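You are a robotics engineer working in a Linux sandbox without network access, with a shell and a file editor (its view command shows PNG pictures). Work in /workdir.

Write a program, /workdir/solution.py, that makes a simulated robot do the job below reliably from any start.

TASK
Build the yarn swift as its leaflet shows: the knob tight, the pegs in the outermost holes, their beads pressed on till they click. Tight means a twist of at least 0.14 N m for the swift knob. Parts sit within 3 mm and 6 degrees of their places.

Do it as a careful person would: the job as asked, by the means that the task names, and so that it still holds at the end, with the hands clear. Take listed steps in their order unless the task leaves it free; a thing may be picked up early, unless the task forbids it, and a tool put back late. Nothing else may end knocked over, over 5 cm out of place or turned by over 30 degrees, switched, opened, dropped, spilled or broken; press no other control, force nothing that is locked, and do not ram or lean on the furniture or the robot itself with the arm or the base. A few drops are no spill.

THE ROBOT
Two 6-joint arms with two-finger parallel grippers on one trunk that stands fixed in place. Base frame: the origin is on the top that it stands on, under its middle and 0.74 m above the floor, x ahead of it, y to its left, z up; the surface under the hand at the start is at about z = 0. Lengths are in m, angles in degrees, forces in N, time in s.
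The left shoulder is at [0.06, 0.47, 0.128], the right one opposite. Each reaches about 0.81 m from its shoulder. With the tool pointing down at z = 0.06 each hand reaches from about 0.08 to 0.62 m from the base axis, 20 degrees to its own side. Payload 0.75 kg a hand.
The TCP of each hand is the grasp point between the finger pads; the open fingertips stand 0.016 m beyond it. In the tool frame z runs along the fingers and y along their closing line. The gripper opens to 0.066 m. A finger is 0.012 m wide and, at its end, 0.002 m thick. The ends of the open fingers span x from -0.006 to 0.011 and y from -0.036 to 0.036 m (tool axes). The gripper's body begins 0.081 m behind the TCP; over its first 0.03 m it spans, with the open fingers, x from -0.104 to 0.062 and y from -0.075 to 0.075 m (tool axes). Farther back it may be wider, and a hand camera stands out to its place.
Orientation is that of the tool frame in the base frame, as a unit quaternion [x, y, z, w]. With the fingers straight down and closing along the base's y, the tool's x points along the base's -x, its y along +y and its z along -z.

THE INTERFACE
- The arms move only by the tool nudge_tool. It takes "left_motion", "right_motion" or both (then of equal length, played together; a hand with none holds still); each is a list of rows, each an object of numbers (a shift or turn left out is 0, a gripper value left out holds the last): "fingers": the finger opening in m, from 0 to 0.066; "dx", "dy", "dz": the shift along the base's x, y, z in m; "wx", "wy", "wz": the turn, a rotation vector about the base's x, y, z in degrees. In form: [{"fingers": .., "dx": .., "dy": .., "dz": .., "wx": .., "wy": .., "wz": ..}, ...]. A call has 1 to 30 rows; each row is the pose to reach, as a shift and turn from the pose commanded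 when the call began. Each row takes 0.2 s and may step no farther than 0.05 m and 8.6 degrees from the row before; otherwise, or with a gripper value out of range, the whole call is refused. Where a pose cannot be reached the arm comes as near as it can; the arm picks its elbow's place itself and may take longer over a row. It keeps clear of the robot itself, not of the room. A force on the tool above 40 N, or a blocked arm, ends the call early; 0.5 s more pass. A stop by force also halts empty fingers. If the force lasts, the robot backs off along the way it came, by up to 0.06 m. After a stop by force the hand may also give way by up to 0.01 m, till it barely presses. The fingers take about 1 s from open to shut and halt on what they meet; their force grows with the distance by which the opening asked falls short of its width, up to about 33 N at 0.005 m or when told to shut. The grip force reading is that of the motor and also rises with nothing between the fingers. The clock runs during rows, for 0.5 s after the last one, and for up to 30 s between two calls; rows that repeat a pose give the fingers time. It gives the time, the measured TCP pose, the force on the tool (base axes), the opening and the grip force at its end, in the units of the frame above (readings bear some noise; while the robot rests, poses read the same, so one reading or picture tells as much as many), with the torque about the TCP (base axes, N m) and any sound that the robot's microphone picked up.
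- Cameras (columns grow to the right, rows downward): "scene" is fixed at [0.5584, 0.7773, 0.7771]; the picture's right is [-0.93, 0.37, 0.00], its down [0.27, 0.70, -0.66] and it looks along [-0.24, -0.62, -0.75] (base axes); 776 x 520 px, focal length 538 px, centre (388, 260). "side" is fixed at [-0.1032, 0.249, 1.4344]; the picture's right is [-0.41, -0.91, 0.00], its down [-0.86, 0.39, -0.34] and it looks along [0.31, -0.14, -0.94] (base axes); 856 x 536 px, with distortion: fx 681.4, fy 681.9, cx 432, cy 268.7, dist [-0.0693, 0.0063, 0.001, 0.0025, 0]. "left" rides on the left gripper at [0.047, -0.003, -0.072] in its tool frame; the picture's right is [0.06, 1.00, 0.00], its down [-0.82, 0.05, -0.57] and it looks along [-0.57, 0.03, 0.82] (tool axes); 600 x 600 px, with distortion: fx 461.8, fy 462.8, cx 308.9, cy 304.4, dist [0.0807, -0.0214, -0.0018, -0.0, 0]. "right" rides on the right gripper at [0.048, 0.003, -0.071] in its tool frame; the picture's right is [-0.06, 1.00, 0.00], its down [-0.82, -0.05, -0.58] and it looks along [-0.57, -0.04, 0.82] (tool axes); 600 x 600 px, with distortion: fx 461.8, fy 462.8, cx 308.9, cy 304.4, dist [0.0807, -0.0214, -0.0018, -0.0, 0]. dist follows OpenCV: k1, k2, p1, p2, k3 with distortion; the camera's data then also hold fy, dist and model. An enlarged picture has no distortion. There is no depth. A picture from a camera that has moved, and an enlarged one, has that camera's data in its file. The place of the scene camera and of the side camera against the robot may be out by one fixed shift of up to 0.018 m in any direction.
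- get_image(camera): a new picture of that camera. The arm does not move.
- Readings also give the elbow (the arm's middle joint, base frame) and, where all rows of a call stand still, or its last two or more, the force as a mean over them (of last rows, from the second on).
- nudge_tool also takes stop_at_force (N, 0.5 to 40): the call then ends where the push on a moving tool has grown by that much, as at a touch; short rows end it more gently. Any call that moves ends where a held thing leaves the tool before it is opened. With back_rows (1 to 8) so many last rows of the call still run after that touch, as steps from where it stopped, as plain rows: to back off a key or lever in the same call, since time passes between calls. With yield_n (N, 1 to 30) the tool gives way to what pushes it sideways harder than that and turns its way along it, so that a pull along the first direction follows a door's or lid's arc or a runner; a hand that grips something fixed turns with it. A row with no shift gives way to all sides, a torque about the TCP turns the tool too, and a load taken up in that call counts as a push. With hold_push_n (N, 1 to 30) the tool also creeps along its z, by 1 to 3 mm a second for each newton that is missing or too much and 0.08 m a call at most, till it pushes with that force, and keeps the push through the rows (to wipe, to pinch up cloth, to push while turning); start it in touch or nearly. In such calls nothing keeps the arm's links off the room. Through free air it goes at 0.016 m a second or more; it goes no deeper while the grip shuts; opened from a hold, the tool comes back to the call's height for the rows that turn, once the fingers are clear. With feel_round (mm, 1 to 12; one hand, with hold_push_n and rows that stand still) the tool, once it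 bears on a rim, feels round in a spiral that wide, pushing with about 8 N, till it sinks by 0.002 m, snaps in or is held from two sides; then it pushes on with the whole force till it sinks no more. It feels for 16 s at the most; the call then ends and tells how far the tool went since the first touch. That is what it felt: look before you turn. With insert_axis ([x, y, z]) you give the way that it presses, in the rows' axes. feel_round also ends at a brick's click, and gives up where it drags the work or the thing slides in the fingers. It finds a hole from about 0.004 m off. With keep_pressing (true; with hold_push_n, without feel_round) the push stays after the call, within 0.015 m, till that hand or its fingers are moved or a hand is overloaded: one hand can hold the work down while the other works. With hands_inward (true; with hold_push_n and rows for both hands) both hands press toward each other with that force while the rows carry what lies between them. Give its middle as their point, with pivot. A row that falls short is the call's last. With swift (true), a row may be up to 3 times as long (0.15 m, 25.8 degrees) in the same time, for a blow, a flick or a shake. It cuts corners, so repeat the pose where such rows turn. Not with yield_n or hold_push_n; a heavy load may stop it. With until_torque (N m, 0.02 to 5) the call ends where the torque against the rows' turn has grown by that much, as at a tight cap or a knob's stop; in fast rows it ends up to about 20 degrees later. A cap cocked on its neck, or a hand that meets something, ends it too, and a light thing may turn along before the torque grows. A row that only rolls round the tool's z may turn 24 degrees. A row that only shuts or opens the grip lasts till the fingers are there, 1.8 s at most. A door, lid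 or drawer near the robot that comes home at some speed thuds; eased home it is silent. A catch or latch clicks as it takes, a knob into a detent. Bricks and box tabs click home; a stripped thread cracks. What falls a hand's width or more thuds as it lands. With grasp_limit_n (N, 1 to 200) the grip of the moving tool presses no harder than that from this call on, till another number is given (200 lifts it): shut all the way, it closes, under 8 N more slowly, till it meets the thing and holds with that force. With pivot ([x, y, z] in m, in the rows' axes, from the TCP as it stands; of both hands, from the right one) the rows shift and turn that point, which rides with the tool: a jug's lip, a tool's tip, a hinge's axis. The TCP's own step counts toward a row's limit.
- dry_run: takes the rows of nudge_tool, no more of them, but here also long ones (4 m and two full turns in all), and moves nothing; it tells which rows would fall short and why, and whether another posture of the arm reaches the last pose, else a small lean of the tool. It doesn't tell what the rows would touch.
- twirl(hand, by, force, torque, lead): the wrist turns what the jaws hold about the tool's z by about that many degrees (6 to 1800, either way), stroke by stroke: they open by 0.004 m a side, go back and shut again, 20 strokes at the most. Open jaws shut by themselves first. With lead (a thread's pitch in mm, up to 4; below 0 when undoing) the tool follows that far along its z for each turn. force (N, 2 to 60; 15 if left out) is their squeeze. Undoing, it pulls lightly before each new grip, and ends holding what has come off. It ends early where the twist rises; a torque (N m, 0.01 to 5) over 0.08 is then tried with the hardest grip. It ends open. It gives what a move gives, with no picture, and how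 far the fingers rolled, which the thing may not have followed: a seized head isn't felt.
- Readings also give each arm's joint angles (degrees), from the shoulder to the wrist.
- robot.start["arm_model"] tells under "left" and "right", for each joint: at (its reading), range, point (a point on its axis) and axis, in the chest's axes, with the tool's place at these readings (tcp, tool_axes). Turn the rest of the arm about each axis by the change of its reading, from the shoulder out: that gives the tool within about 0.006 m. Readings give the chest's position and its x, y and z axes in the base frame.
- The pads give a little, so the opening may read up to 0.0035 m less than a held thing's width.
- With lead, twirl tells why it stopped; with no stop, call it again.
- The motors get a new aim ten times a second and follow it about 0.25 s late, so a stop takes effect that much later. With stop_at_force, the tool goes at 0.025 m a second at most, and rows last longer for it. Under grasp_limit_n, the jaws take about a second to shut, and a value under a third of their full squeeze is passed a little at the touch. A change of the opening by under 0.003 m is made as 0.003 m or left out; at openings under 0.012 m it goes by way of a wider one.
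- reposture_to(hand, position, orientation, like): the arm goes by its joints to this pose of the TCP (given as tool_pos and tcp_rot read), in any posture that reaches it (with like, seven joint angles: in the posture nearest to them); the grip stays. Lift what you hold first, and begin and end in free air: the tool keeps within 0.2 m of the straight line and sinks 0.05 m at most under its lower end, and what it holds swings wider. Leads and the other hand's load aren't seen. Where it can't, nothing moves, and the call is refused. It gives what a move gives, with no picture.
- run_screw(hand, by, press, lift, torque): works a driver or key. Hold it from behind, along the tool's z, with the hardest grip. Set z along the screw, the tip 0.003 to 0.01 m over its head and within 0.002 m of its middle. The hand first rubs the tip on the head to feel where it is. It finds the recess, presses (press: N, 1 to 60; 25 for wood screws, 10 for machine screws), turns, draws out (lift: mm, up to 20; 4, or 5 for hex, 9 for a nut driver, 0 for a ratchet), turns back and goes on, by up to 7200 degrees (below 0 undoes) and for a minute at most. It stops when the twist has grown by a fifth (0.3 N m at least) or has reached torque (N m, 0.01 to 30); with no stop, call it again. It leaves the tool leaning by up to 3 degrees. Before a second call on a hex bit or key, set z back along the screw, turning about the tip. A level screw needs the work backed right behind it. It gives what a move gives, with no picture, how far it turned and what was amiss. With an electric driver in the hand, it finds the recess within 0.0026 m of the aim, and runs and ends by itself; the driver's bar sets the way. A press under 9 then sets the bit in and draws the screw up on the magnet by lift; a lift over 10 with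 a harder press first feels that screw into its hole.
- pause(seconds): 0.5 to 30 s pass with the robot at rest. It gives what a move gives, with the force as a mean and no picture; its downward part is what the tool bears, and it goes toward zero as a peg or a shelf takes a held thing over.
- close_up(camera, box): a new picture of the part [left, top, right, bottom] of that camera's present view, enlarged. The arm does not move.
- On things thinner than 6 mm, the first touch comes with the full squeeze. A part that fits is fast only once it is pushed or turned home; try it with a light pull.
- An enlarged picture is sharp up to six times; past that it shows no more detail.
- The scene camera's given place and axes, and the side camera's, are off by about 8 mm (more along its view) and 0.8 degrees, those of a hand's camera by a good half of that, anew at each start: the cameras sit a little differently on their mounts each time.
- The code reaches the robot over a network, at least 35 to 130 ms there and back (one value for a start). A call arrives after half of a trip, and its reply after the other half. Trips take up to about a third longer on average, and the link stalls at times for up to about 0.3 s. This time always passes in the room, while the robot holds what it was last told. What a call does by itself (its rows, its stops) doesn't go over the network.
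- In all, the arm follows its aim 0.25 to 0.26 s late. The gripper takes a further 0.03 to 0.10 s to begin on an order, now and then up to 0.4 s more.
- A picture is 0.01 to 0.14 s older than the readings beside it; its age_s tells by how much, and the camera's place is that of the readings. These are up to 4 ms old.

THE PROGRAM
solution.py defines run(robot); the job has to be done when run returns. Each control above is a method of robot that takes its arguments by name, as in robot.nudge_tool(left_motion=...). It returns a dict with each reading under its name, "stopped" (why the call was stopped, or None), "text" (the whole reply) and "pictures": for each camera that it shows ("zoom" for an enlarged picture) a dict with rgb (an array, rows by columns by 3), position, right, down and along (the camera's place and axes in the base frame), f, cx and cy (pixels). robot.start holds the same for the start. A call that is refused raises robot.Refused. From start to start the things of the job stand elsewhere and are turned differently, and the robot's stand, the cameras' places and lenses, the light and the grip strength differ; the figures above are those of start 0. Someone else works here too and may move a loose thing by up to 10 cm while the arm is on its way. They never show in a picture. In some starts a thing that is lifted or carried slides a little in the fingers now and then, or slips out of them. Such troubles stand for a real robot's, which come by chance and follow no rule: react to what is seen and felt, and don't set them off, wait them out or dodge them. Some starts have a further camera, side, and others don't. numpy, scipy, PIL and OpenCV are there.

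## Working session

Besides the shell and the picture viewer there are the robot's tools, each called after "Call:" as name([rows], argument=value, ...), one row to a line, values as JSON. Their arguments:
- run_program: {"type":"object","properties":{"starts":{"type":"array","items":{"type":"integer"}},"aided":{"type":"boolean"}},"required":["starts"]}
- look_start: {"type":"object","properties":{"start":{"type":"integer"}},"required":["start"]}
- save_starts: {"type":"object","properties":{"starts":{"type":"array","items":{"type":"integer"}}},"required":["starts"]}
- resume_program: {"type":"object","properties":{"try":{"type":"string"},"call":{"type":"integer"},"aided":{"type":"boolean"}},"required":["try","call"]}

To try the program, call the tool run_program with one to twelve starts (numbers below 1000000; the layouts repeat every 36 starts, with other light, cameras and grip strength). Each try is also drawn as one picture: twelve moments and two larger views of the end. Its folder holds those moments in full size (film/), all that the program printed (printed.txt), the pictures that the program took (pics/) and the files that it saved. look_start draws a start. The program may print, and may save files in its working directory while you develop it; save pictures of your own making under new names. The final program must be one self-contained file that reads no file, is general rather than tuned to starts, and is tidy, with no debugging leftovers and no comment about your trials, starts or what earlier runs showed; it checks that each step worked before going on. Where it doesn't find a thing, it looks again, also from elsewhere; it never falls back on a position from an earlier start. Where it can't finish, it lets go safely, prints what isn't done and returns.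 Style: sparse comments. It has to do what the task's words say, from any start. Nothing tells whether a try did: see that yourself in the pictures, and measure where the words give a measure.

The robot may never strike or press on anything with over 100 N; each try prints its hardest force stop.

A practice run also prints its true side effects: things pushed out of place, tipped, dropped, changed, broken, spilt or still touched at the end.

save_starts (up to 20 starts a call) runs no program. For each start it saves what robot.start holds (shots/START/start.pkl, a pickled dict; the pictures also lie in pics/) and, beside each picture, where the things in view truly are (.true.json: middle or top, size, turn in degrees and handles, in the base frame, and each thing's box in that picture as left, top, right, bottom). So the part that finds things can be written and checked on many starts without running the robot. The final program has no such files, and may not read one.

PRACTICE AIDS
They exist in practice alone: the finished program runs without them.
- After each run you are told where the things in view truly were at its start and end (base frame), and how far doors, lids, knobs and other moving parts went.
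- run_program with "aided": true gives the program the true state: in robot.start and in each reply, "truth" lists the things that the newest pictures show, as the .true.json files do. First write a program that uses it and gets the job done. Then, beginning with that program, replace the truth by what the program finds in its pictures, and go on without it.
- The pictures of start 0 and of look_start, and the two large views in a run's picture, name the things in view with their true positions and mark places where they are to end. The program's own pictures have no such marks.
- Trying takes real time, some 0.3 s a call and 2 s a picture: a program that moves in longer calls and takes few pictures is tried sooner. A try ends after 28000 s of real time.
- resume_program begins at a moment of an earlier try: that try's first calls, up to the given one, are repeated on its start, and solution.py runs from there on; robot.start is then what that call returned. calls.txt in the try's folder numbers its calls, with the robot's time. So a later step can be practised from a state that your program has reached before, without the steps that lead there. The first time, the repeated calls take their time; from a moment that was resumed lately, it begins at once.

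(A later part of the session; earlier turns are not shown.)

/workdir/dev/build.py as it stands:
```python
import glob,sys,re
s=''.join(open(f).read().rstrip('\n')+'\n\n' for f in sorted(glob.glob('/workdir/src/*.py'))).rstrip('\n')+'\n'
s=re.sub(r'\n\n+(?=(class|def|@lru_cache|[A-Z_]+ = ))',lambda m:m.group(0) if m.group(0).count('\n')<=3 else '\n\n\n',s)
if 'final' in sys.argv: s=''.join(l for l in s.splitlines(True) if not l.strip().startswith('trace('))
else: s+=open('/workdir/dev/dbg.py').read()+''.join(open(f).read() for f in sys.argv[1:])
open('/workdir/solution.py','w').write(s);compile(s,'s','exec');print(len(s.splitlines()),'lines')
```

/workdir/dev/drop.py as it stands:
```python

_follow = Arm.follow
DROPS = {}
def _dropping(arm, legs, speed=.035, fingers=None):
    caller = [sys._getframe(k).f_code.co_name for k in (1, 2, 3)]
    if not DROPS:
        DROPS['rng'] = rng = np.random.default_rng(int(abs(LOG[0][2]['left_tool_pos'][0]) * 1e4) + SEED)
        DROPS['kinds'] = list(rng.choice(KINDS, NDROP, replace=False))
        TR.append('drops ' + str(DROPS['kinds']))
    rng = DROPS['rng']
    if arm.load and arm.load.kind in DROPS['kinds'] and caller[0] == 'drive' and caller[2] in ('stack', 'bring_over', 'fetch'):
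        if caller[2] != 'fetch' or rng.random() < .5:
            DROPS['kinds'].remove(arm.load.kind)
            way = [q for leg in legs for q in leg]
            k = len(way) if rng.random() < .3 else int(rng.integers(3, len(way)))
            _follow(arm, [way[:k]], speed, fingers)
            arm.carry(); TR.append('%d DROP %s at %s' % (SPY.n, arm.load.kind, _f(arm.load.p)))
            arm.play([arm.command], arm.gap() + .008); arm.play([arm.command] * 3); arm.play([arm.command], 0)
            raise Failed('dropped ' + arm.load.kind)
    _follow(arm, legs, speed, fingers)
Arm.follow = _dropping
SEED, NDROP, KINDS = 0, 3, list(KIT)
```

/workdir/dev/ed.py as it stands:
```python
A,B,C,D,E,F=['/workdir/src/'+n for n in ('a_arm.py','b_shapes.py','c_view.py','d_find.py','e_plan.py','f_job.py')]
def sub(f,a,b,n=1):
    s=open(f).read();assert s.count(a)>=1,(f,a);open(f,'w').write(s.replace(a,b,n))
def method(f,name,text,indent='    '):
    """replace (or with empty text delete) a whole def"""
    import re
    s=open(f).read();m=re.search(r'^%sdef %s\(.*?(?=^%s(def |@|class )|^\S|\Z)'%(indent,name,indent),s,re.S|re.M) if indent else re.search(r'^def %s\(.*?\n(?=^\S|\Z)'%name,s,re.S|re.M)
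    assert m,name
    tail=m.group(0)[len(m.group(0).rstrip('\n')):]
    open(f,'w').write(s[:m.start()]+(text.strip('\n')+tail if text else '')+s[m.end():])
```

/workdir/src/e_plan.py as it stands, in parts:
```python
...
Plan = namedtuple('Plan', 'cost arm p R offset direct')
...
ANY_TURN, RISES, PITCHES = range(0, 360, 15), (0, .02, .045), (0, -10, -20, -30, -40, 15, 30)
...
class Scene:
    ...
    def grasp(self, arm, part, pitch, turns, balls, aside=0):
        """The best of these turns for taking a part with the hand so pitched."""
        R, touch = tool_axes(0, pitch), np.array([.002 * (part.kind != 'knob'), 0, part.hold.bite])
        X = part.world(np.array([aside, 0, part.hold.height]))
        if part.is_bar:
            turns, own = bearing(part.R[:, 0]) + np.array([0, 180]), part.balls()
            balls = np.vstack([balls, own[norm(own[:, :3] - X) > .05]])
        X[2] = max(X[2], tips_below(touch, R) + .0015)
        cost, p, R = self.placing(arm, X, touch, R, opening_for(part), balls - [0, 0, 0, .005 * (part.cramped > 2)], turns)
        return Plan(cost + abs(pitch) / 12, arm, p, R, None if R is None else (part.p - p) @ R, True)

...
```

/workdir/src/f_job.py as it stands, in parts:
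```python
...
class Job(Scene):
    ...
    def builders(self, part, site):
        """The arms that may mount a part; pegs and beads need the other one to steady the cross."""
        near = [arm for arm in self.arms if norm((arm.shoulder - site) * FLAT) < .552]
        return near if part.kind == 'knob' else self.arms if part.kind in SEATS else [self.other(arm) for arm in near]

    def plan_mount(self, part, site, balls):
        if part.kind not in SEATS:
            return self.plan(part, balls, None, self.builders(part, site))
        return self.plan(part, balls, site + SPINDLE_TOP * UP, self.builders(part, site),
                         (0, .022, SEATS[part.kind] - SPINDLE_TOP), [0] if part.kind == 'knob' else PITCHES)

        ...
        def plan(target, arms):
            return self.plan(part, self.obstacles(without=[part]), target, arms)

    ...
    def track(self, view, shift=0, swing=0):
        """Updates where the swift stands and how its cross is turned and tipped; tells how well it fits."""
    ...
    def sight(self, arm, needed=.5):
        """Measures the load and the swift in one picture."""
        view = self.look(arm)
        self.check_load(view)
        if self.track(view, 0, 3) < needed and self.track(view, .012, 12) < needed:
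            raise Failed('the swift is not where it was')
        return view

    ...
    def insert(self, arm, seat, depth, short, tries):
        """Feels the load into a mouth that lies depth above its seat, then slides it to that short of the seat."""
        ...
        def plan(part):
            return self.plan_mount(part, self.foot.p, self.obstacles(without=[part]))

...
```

View /workdir/view/m.png

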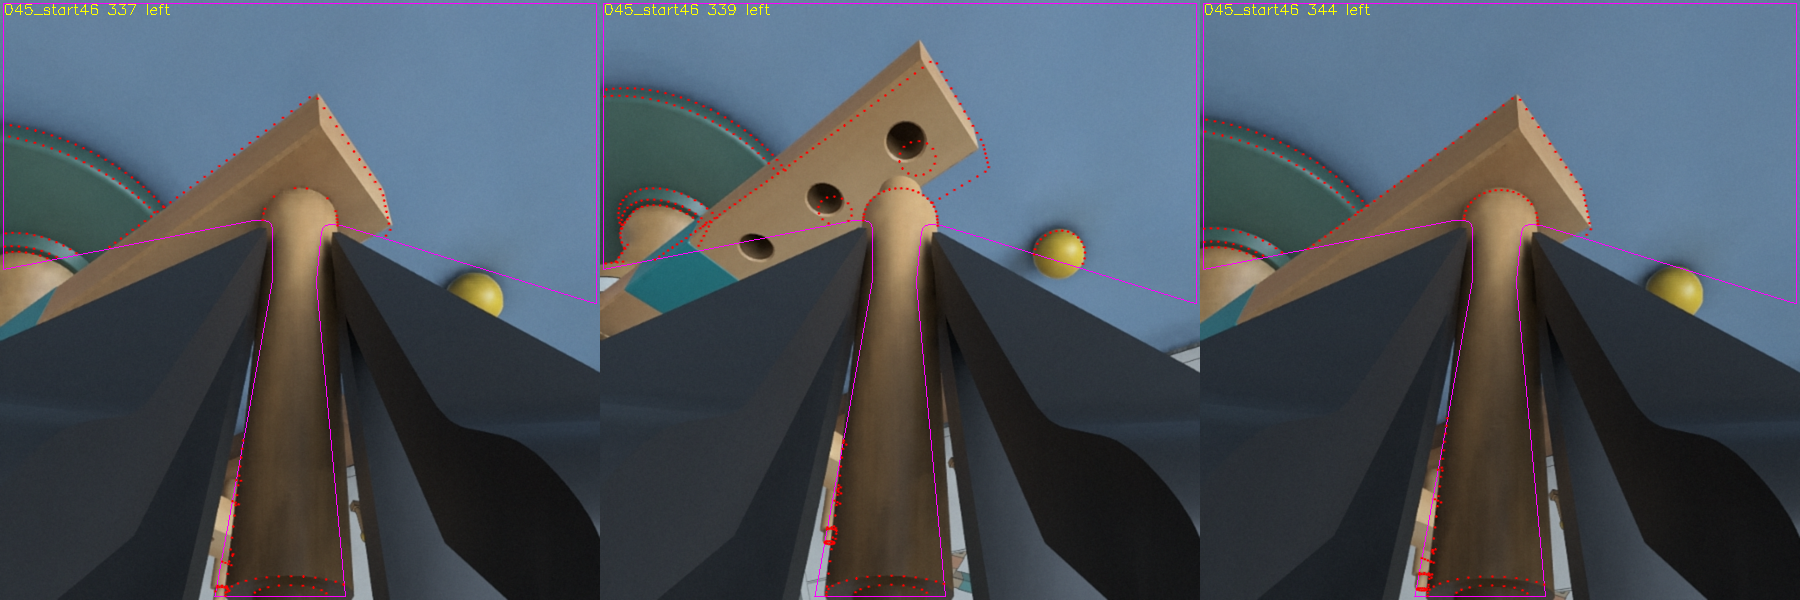

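```bash
cd /workdir && cp -r src /tmp/src_045 && cat > /tmp/e4.py <<'EOF'
import sys; sys.path.insert(0,'dev')
from ed import *
sub(F,'''        if self.track(view, 0, 3) < needed and self.track(view, .012, 12) < needed:''','''        if self.track(view) < .7 and self.track(view, 0, 3) < needed and self.track(view, .012, 12) < needed:''')
sub(F,'''            return self.plan(part, balls, None, self.builders(part, site))
''','''            # With the hand pitched far the other way, its camera would see a peg end on.
            pitches = (*range(0, -51, -10), 10) if part.kind == 'peg' else PITCHES
            return self.plan(part, balls, None, self.builders(part, site), pitches=pitches)
''')
sub(E,'''        return Plan(cost + abs(pitch) / 12, arm, p, R,''','''        cost += abs(pitch) / 12 + max(pitch, 0) / 4 * (part.kind == 'peg')
        return Plan(cost, arm, p, R,''')
EOF
python3 /tmp/e4.py; sed -i "s/^SEED, NDROP, KINDS = .*/SEED, NDROP, KINDS = 1, 2, ['peg', 'bead']/" dev/drop.py; python3 dev/build.py dev/drop.py
```

```text
2500 lines
```

Call:
run_program(starts=[67,68,69,70,71,72,73,74], aided=true)

```text
start 67: the program ran to its end; ended at 1104 s after 755 calls; force stops 0; side effects: none; picture: runs/046_start67/film.png
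truly, at the start (base frame, m): swift foot middle [0.286, 0.039, 0.059], turned -91.0 degrees; turned column middle [0.114, 0.004, 0.025], turned -54.0 degrees; bearing ring middle [0.233, -0.119, 0.005], turned -51.0 degrees; brass collar middle [0.212, -0.325, 0.005], turned 81.0 degrees; teal swift arm middle [0.33, 0.202, 0.008], turned 163.0 degrees; orange swift arm middle [0.419, 0.345, 0.008], turned -6.0 degrees; swift peg middle [0.438, -0.079, 0.054], turned -93.0 degrees; swift peg middle [0.435, -0.128, 0.054], turned -93.0 degrees; swift peg middle [0.432, -0.178, 0.054], turned -93.0 degrees; swift peg middle [0.429, -0.228, 0.054], turned -93.0 degrees; swift knob middle [0.256, -0.245, 0.01], turned 121.0 degrees; peg bead middle [0.361, -0.142, 0.012], turned 88.0 degrees; peg bead middle [0.341, -0.069, 0.012], turned 46.0 degrees; peg bead middle [0.071, -0.241, 0.012], turned 56.0 degrees; peg bead middle [0.312, -0.17, 0.012], turned 2.0 degrees; peg holder middle [0.434, -0.153, 0.01], turned -93.0 degrees
truly, at the end (base frame, m): swift foot middle [0.251, 0.004, 0.059], turned -107.0 degrees; turned column middle [0.251, 0.004, 0.047], turned -109.0 degrees; bearing ring middle [0.251, 0.004, 0.077], turned -102.0 degrees; brass collar middle [0.251, 0.004, 0.102], turned -111.0 degrees; teal swift arm middle [0.252, 0.004, 0.089], turned 180.0 degrees; orange swift arm middle [0.252, 0.004, 0.089], turned 89.0 degrees; swift peg middle [0.402, 0.003, 0.131], turned -18.0 degrees; swift peg middle [0.254, 0.154, 0.131], turned 43.0 degrees; swift peg middle [0.102, 0.005, 0.131], turned 134.0 degrees; swift peg middle [0.25, -0.146, 0.131], turned -72.0 degrees; swift knob middle [0.251, 0.004, 0.117], turned -62.0 degrees; peg bead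 middle [0.25, -0.146, 0.179], turned -163.0 degrees; peg bead middle [0.254, 0.154, 0.179], turned -141.0 degrees; peg bead middle [0.102, 0.005, 0.179], turned -71.0 degrees; peg bead middle [0.402, 0.003, 0.179], turned 83.0 degrees; yellow round brick middle [0.216, 0.603, 0.012], turned -86.0 degrees
cpu 99 s, 755 calls, 15 mounted ['325 dropped peg tb=', '520 dropped bead tb=']

start 68: the program ran to its end; ended at 1150 s after 751 calls; force stops 0; side effects: none; picture: runs/046_start68/film.png
truly, at the start (base frame, m): swift foot middle [0.322, 0.075, 0.059], turned 147.0 degrees; turned column middle [0.122, 0.094, 0.025], turned -128.0 degrees; bearing ring middle [0.165, -0.082, 0.005], turned -143.0 degrees; brass collar middle [0.184, 0.152, 0.005], turned -93.0 degrees; teal swift arm middle [0.428, 0.253, 0.008], turned 11.0 degrees; orange swift arm middle [0.412, 0.364, 0.008], turned 12.0 degrees; swift peg middle [0.365, -0.073, 0.054], turned -81.0 degrees; swift peg middle [0.373, -0.123, 0.054], turned -81.0 degrees; swift peg middle [0.381, -0.172, 0.054], turned -81.0 degrees; swift peg middle [0.389, -0.221, 0.054], turned -81.0 degrees; swift knob middle [0.019, -0.106, 0.01], turned -56.0 degrees; peg bead middle [0.241, -0.153, 0.012], turned 81.0 degrees; peg bead middle [0.407, -0.322, 0.012], turned -106.0 degrees; peg bead middle [0.208, -0.222, 0.012], turned -137.0 degrees; peg bead middle [0.107, -0.242, 0.012], turned 128.0 degrees; peg holder middle [0.377, -0.147, 0.01], turned -81.0 degrees
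truly, at the end (base frame, m): swift foot middle [0.249, 0.026, 0.059], turned 140.0 degrees; turned column middle [0.249, 0.026, 0.047], turned -159.0 degrees; bearing ring middle [0.249, 0.026, 0.077], turned 140.0 degrees; brass collar middle [0.249, 0.026, 0.102], turned 104.0 degrees; teal swift arm middle [0.249, 0.026, 0.089], turned 179.0 degrees; orange swift arm middle [0.249, 0.026, 0.089], turned 89.0 degrees; swift peg middle [0.399, 0.024, 0.131], turned -46.0 degrees; swift peg middle [0.251, 0.176, 0.131], turned 44.0 degrees; swift peg middle [0.099, 0.028, 0.131], turned 134.0 degrees; swift peg middle [0.247, -0.124, 0.13], turned -75.0 degrees; swift knob middle [0.249, 0.026, 0.117], turned -150.0 degrees; peg bead middle [0.247, -0.124, 0.179], turned 93.0 degrees; peg bead middle [0.099, 0.028, 0.179], turned -144.0 degrees; peg bead middle [0.399, 0.024, 0.179], turned -21.0 degrees; peg bead middle [0.251, 0.176, 0.179], turned -72.0 degrees; white two-by-two brick middle [0.366, 0.555, 0.012], turned 87.0 degrees
cpu 102 s, 751 calls, 15 mounted ['307 dropped peg tb=', '514 dropped bead tb=']

start 69: the program ran to its end; ended at 1545 s after 1058 calls; force stops 0; side effects: none; picture: runs/046_start69/film.png
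truly, at the start (base frame, m): swift foot middle [0.425, 0.075, 0.059], turned -86.0 degrees; turned column middle [0.206, 0.105, 0.025], turned -90.0 degrees; bearing ring middle [0.303, -0.159, 0.005], turned -107.0 degrees; brass collar middle [0.222, -0.071, 0.005], turned 83.0 degrees; teal swift arm middle [0.322, 0.222, 0.008], turned -3.0 degrees; orange swift arm middle [0.296, 0.341, 0.008], turned 170.0 degrees; swift peg middle [0.41, -0.125, 0.054], turned -90.0 degrees; swift peg middle [0.41, -0.175, 0.054], turned -90.0 degrees; swift peg middle [0.41, -0.225, 0.054], turned -90.0 degrees; swift peg middle [0.41, -0.275, 0.054], turned -90.0 degrees; swift knob middle [0.071, -0.099, 0.01], turned -127.0 degrees; peg bead middle [0.268, -0.054, 0.012], turned -19.0 degrees; peg bead middle [0.194, 0.006, 0.012], turned -84.0 degrees; peg bead middle [0.276, 0.047, 0.012], turned 27.0 degrees; peg bead middle [0.471, -0.184, 0.012], turned -103.0 degrees; peg holder middle [0.41, -0.2, 0.01], turned -90.0 degrees
truly, at the end (base frame, m): swift foot middle [0.275, 0.002, 0.059], turned -65.0 degrees; turned column middle [0.275, 0.002, 0.047], turned -96.0 degrees; bearing ring middle [0.275, 0.002, 0.077], turned -156.0 degrees; brass collar middle [0.275, 0.001, 0.102], turned -134.0 degrees; teal swift arm middle [0.275, 0.002, 0.089], turned 91.0 degrees; orange swift arm middle [0.275, 0.002, 0.089], turned -179.0 degrees; swift peg middle [0.307, -0.233, 0.007], turned 30.0 degrees; swift peg middle [0.425, 0.003, 0.131], turned -45.0 degrees; swift peg middle [0.273, 0.152, 0.13], turned 46.0 degrees; swift peg middle [0.125, 0.0, 0.131], turned -165.0 degrees; swift knob middle [0.275, 0.002, 0.117], turned 9.0 degrees; peg bead middle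 [0.296, -0.183, 0.012], turned -35.0 degrees; peg bead middle [0.066, 0.119, 0.012], turned -64.0 degrees; peg bead middle [0.084, 0.2, 0.012], turned 12.0 degrees; peg bead middle [0.471, -0.184, 0.012], turned -103.0 degrees; yellow round brick middle [0.216, 0.553, 0.012], turned -86.0 degrees
Stopped, as the peg would not go on. Not done: set the pegs, press on the beads, check the pegs.
cpu 183 s, 1058 calls, 10 mounted ['366 dropped peg tb=', '609 the peg would not go on tb=', '681 the peg would not go on tb=', '753 the peg would not go on tb=', '825 the peg would not go on tb=', '897 the peg would not go on tb=', '969 the peg would not go on tb=', '1041 the peg would not go on tb=']

start 70: the program ran to its end; ended at 1224 s after 819 calls; force stops 0; side effects: none; picture: runs/046_start70/film.png
truly, at the start (base frame, m): swift foot middle [0.25, 0.039, 0.059], turned 1.0 degrees; turned column middle [0.072, -0.247, 0.025], turned 155.0 degrees; bearing ring middle [0.329, -0.365, 0.005], turned 2.0 degrees; brass collar middle [0.166, -0.367, 0.005], turned -66.0 degrees; teal swift arm middle [0.394, 0.454, 0.008], turned -170.0 degrees; orange swift arm middle [0.19, 0.246, 0.008], turned -173.0 degrees; swift peg middle [0.347, -0.096, 0.054], turned -68.0 degrees; swift peg middle [0.366, -0.142, 0.054], turned -68.0 degrees; swift peg middle [0.384, -0.188, 0.054], turned -68.0 degrees; swift peg middle [0.403, -0.235, 0.054], turned -68.0 degrees; swift knob middle [0.213, -0.098, 0.01], turned 55.0 degrees; peg bead middle [0.424, 0.039, 0.012], turned -4.0 degrees; peg bead middle [0.096, -0.118, 0.012], turned -28.0 degrees; peg bead middle [0.046, -0.181, 0.012], turned 77.0 degrees; peg bead middle [0.223, -0.186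, 0.012], turned 134.0 degrees; black two-by-two sloped brick middle [0.348, 0.591, 0.012], turned 89.0 degrees
truly, at the end (base frame, m): swift foot middle [0.203, 0.031, 0.059], turned 8.0 degrees; turned column middle [0.203, 0.031, 0.047], turned 139.0 degrees; bearing ring middle [0.203, 0.032, 0.077], turned 5.0 degrees; brass collar middle [0.203, 0.031, 0.102], turned -108.0 degrees; teal swift arm middle [0.203, 0.031, 0.089], turned -180.0 degrees; orange swift arm middle [0.203, 0.031, 0.089], turned 90.0 degrees; swift peg middle [0.053, 0.03, 0.131], turned -164.0 degrees; swift peg middle [0.204, -0.119, 0.13], turned -134.0 degrees; swift peg middle [0.353, 0.032, 0.131], turned -45.0 degrees; swift peg middle [0.203, 0.181, 0.131], turned 127.0 degrees; swift knob middle [0.203, 0.031, 0.117], turned -155.0 degrees; peg bead middle [0.353, 0.032, 0.179], turned -107.0 degrees; peg bead middle [0.053, 0.03, 0.179], turned -153.0 degrees; peg bead middle [0.204, -0.119, 0.179], turned 54.0 degrees; peg bead middle [0.149, -0.391, 0.012], turned -20.0 degrees; yellow round brick middle [0.216, 0.603, 0.012], turned -86.0 degrees
Stopped, as the bead is out of reach. Not done: press on the beads, check the pegs.
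cpu 150 s, 819 calls, 14 mounted ['340 dropped peg tb=', '530 dropped bead tb=', '712 the bead is out of reach tb=', '721 the bead is out of reach tb=', '739 the bead is out of reach tb=', '757 the bead is out of reach tb=', '775 the bead is out of reach tb=', '793 the bead is out of reach tb=']

start 71: the program ran to its end; ended at 198 s after 138 calls; force stops 0; side effects: none; picture: runs/046_start71/film.png
truly, at the start (base frame, m): swift foot middle [0.291, 0.068, 0.059], turned 104.0 degrees; turned column middle [0.258, 0.227, 0.025], turned 73.0 degrees; bearing ring middle [0.322, -0.255, 0.005], turned -8.0 degrees; brass collar middle [0.253, -0.229, 0.005], turned 98.0 degrees; teal swift arm middle [0.432, 0.417, 0.008], turned -175.0 degrees; orange swift arm middle [0.43, 0.18, 0.008], turned 89.0 degrees; swift peg middle [0.419, -0.056, 0.054], turned -93.0 degrees; swift peg middle [0.416, -0.106, 0.054], turned -93.0 degrees; swift peg middle [0.413, -0.156, 0.054], turned -93.0 degrees; swift peg middle [0.41, -0.206, 0.054], turned -93.0 degrees; swift knob middle [0.127, -0.172, 0.01], turned -73.0 degrees; peg bead middle [0.121, -0.064, 0.012], turned 2.0 degrees; peg bead middle [0.418, -0.32, 0.012], turned 107.0 degrees; peg bead middle [0.334, -0.136, 0.012], turned -24.0 degrees; peg bead middle [0.485, -0.097, 0.012], turned 25.0 degrees; peg holder middle [0.415, -0.131, 0.01], turned -93.0 degrees
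truly, at the end (base frame, m): swift foot middle [0.291, 0.068, 0.059], turned 104.0 degrees; turned column middle [0.258, 0.227, 0.025], turned 73.0 degrees; bearing ring middle [0.322, -0.255, 0.005], turned -8.0 degrees; brass collar middle [0.253, -0.229, 0.005], turned 98.0 degrees; teal swift arm middle [0.432, 0.417, 0.008], turned -175.0 degrees; orange swift arm middle [0.43, 0.18, 0.008], turned 89.0 degrees; swift peg middle [0.419, -0.056, 0.054], turned -93.0 degrees; swift peg middle [0.416, -0.106, 0.054], turned -93.0 degrees; swift peg middle [0.413, -0.156, 0.054], turned -93.0 degrees; swift peg middle [0.41, -0.206, 0.054], turned -93.0 degrees; swift knob middle [0.127, -0.172, 0.01], turned -73.0 degrees; peg bead middle [0.042, -0.122, 0.012], turned -49.0 degrees; peg bead middle [0.418, -0.32, 0.012], turned 107.0 degrees; peg bead middle [0.243, -0.318, 0.012], turned -9.0 degrees; peg bead middle [0.485, -0.097, 0.012], turned 25.0 degrees; yellow round brick middle [0.216, 0.603, 0.012], turned -86.0 degrees
Stopped, as the bead cannot be cleared away. Not done: mount the column, mount the ring, mount the teal arm, mount the orange arm, mount the collar, mount the knob, tighten the knob, set the pegs, press on the beads, check the pegs.
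cpu 37 s, 138 calls, 1 mounted ['81 the bead cannot be cleared away tb=', '90 the bead cannot be cleared away tb=', '98 the bead cannot be cleared away tb=', '106 the bead cannot be cleared away tb=', '114 the bead cannot be cleared away tb=', '122 the bead cannot be cleared away tb=', '130 the bead cannot be cleared away tb=']

start 72: the program ran to its end; ended at 1137 s after 755 calls; force stops 0; side effects: none; picture: runs/046_start72/film.png
truly, at the start (base frame, m): swift foot middle [0.279, 0.108, 0.059], turned -100.0 degrees; turned column middle [0.441, 0.106, 0.025], turned 169.0 degrees; bearing ring middle [0.083, -0.176, 0.005], turned 120.0 degrees; brass collar middle [0.462, -0.024, 0.005], turned -145.0 degrees; teal swift arm middle [0.406, 0.277, 0.008], turned -6.0 degrees; orange swift arm middle [0.36, 0.425, 0.008], turned 157.0 degrees; swift peg middle [0.39, -0.084, 0.054], turned -95.0 degrees; swift peg middle [0.385, -0.133, 0.054], turned -95.0 degrees; swift peg middle [0.381, -0.183, 0.054], turned -95.0 degrees; swift peg middle [0.377, -0.233, 0.054], turned -95.0 degrees; swift knob middle [0.155, -0.369, 0.01], turned -49.0 degrees; peg bead middle [0.496, -0.256, 0.012], turned -15.0 degrees; peg bead middle [0.196, -0.298, 0.012], turned -23.0 degrees; peg bead middle [0.181, -0.071, 0.012], turned -147.0 degrees; peg bead middle [0.128, -0.08, 0.012], turned 24.0 degrees; peg holder middle [0.383, -0.158, 0.01], turned -95.0 degrees
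truly, at the end (base frame, m): swift foot middle [0.241, 0.012, 0.059], turned -131.0 degrees; turned column middle [0.241, 0.013, 0.047], turned 121.0 degrees; bearing ring middle [0.241, 0.013, 0.077], turned 13.0 degrees; brass collar middle [0.241, 0.013, 0.102], turned 27.0 degrees; teal swift arm middle [0.241, 0.013, 0.089], turned 90.0 degrees; orange swift arm middle [0.241, 0.013, 0.089], turned 180.0 degrees; swift peg middle [0.391, 0.013, 0.131], turned 133.0 degrees; swift peg middle [0.241, 0.163, 0.131], turned 33.0 degrees; swift peg middle [0.091, 0.013, 0.131], turned 135.0 degrees; swift peg middle [0.242, -0.137, 0.131], turned -103.0 degrees; swift knob middle [0.241, 0.012, 0.117], turned 50.0 degrees; peg bead middle [0.091, 0.013, 0.179], turned -51.0 degrees; peg bead middle [0.241, 0.163, 0.179], turned 143.0 degrees; peg bead middle [0.242, -0.137, 0.179], turned -170.0 degrees; peg bead middle [0.391, 0.013, 0.179], turned 154.0 degrees; yellow round brick middle [0.216, 0.603, 0.012], turned -86.0 degrees
cpu 102 s, 755 calls, 15 mounted ['336 dropped peg tb=', '521 dropped bead tb=']

start 73: the program ran to its end; ended at 1727 s after 1123 calls; force stops 0; side effects: none; picture: runs/046_start73/film.png
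truly, at the start (base frame, m): swift foot middle [0.252, 0.006, 0.059], turned 89.0 degrees; turned column middle [0.406, -0.078, 0.025], turned -20.0 degrees; bearing ring middle [0.288, -0.284, 0.005], turned 8.0 degrees; brass collar middle [0.253, -0.229, 0.005], turned 179.0 degrees; teal swift arm middle [0.296, 0.134, 0.008], turned 180.0 degrees; orange swift arm middle [0.153, 0.296, 0.008], turned -20.0 degrees; swift peg middle [0.412, -0.211, 0.054], turned -90.0 degrees; swift peg middle [0.412, -0.261, 0.054], turned -90.0 degrees; swift peg middle [0.412, -0.311, 0.054], turned -90.0 degrees; swift peg middle [0.412, -0.361, 0.054], turned -90.0 degrees; swift knob middle [0.257, -0.133, 0.01], turned -53.0 degrees; peg bead middle [0.267, -0.345, 0.012], turned -6.0 degrees; peg bead middle [0.58, -0.272, 0.012], turned -42.0 degrees; peg bead middle [0.148, -0.345, 0.012], turned 131.0 degrees; peg bead middle [0.314, -0.221, 0.012], turned -97.0 degrees; black two-by-two sloped brick middle [0.348, 0.491, 0.012], turned 89.0 degrees
truly, at the end (base frame, m): swift foot middle [0.258, -0.005, 0.059], turned 76.0 degrees; turned column middle [0.258, -0.005, 0.047], turned -9.0 degrees; bearing ring middle [0.258, -0.005, 0.077], turned -134.0 degrees; brass collar middle [0.258, -0.005, 0.102], turned -9.0 degrees; teal swift arm middle [0.258, -0.005, 0.089], turned -90.0 degrees; orange swift arm middle [0.258, -0.005, 0.089], turned 0.0 degrees; swift peg middle [0.408, -0.004, 0.131], turned 16.0 degrees; swift peg middle [0.257, 0.145, 0.131], turned 44.0 degrees; swift peg middle [0.108, -0.006, 0.131], turned 126.0 degrees; swift peg middle [0.259, -0.155, 0.131], turned -77.0 degrees; swift knob middle [0.258, -0.005, 0.117], turned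 -58.0 degrees; peg bead middle [0.408, -0.004, 0.179], turned 124.0 degrees; peg bead middle [0.257, 0.145, 0.179], turned -90.0 degrees; peg bead middle [0.259, -0.155, 0.179], turned -110.0 degrees; peg bead middle [0.108, -0.006, 0.179], turned -144.0 degrees; yellow round brick middle [0.216, 0.503, 0.012], turned -86.0 degrees
cpu 149 s, 1123 calls, 15 mounted ['294 dropped peg tb=', '491 dropped bead tb=', '584 the bead would not go on tb=', '659 the bead would not go on tb=', '823 the bead would not go on tb=', '859 the bead would not go on tb=', '952 the bead would not go on tb=']

start 74: the program ran to its end; ended at 2809 s after 948 calls; force stops 0; side effects: none; picture: runs/046_start74/film.png
truly, at the start (base frame, m): swift foot middle [0.196, 0.143, 0.059], turned 146.0 degrees; turned column middle [0.212, -0.288, 0.025], turned -173.0 degrees; bearing ring middle [0.353, 0.167, 0.005], turned -117.0 degrees; brass collar middle [0.189, -0.199, 0.005], turned -156.0 degrees; teal swift arm middle [0.454, 0.426, 0.008], turned -177.0 degrees; orange swift arm middle [0.357, 0.307, 0.008], turned -2.0 degrees; swift peg middle [0.323, -0.108, 0.054], turned -65.0 degrees; swift peg middle [0.344, -0.154, 0.054], turned -65.0 degrees; swift peg middle [0.365, -0.199, 0.054], turned -65.0 degrees; swift peg middle [0.386, -0.245, 0.054], turned -65.0 degrees; swift knob middle [0.075, -0.093, 0.01], turned 126.0 degrees; peg bead middle [0.351, 0.055, 0.012], turned 57.0 degrees; peg bead middle [0.096, -0.201, 0.012], turned 55.0 degrees; peg bead middle [0.484, -0.29, 0.012], turned -5.0 degrees; peg bead middle [0.235, -0.012, 0.012], turned -15.0 degrees; white two-by-two brick middle [0.366, 0.555, 0.012], turned 87.0 degrees
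truly, at the end (base frame, m): swift foot middle [0.228, 0.042, 0.059], turned 98.0 degrees; turned column middle [0.228, 0.041, 0.047], turned 167.0 degrees; bearing ring middle [0.228, 0.041, 0.077], turned -96.0 degrees; brass collar middle [0.228, 0.042, 0.102], turned 143.0 degrees; teal swift arm middle [0.228, 0.041, 0.089], turned 89.0 degrees; orange swift arm middle [0.228, 0.042, 0.089], turned 180.0 degrees; swift peg middle [0.257, -0.113, 0.017], turned -55.0 degrees; swift peg middle [0.344, -0.154, 0.054], turned -65.0 degrees; swift peg middle [0.365, -0.199, 0.054], turned -65.0 degrees; swift peg middle [0.386, -0.245, 0.054], turned -65.0 degrees; swift knob middle [0.228, 0.042, 0.117], turned -115.0 degrees; peg bead middle [0.402, 0.218, 0.012], turned 117.0 degrees; peg bead middle [0.096, -0.201, 0.012], turned 55.0 degrees; peg bead middle [0.484, -0.29, 0.012], turned -5.0 degrees; peg bead middle [0.261, -0.199, 0.012], turned 0.0 degrees; black two-by-two sloped brick middle [0.298, 0.591, 0.012], turned 89.0 degrees
Stopped, as the peg was not found. Not done: set the pegs, press on the beads, check the pegs.
cpu 1032 s, 948 calls, 7 mounted ['308 the swift is not where it was tb=', '362 dropped peg tb=', '460 the peg was not found tb=', '556 the peg was not found tb=', '652 the peg was not found tb=', '748 the peg was not found tb=', '844 the peg was not found tb=', '940 the peg was not found tb=']
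```

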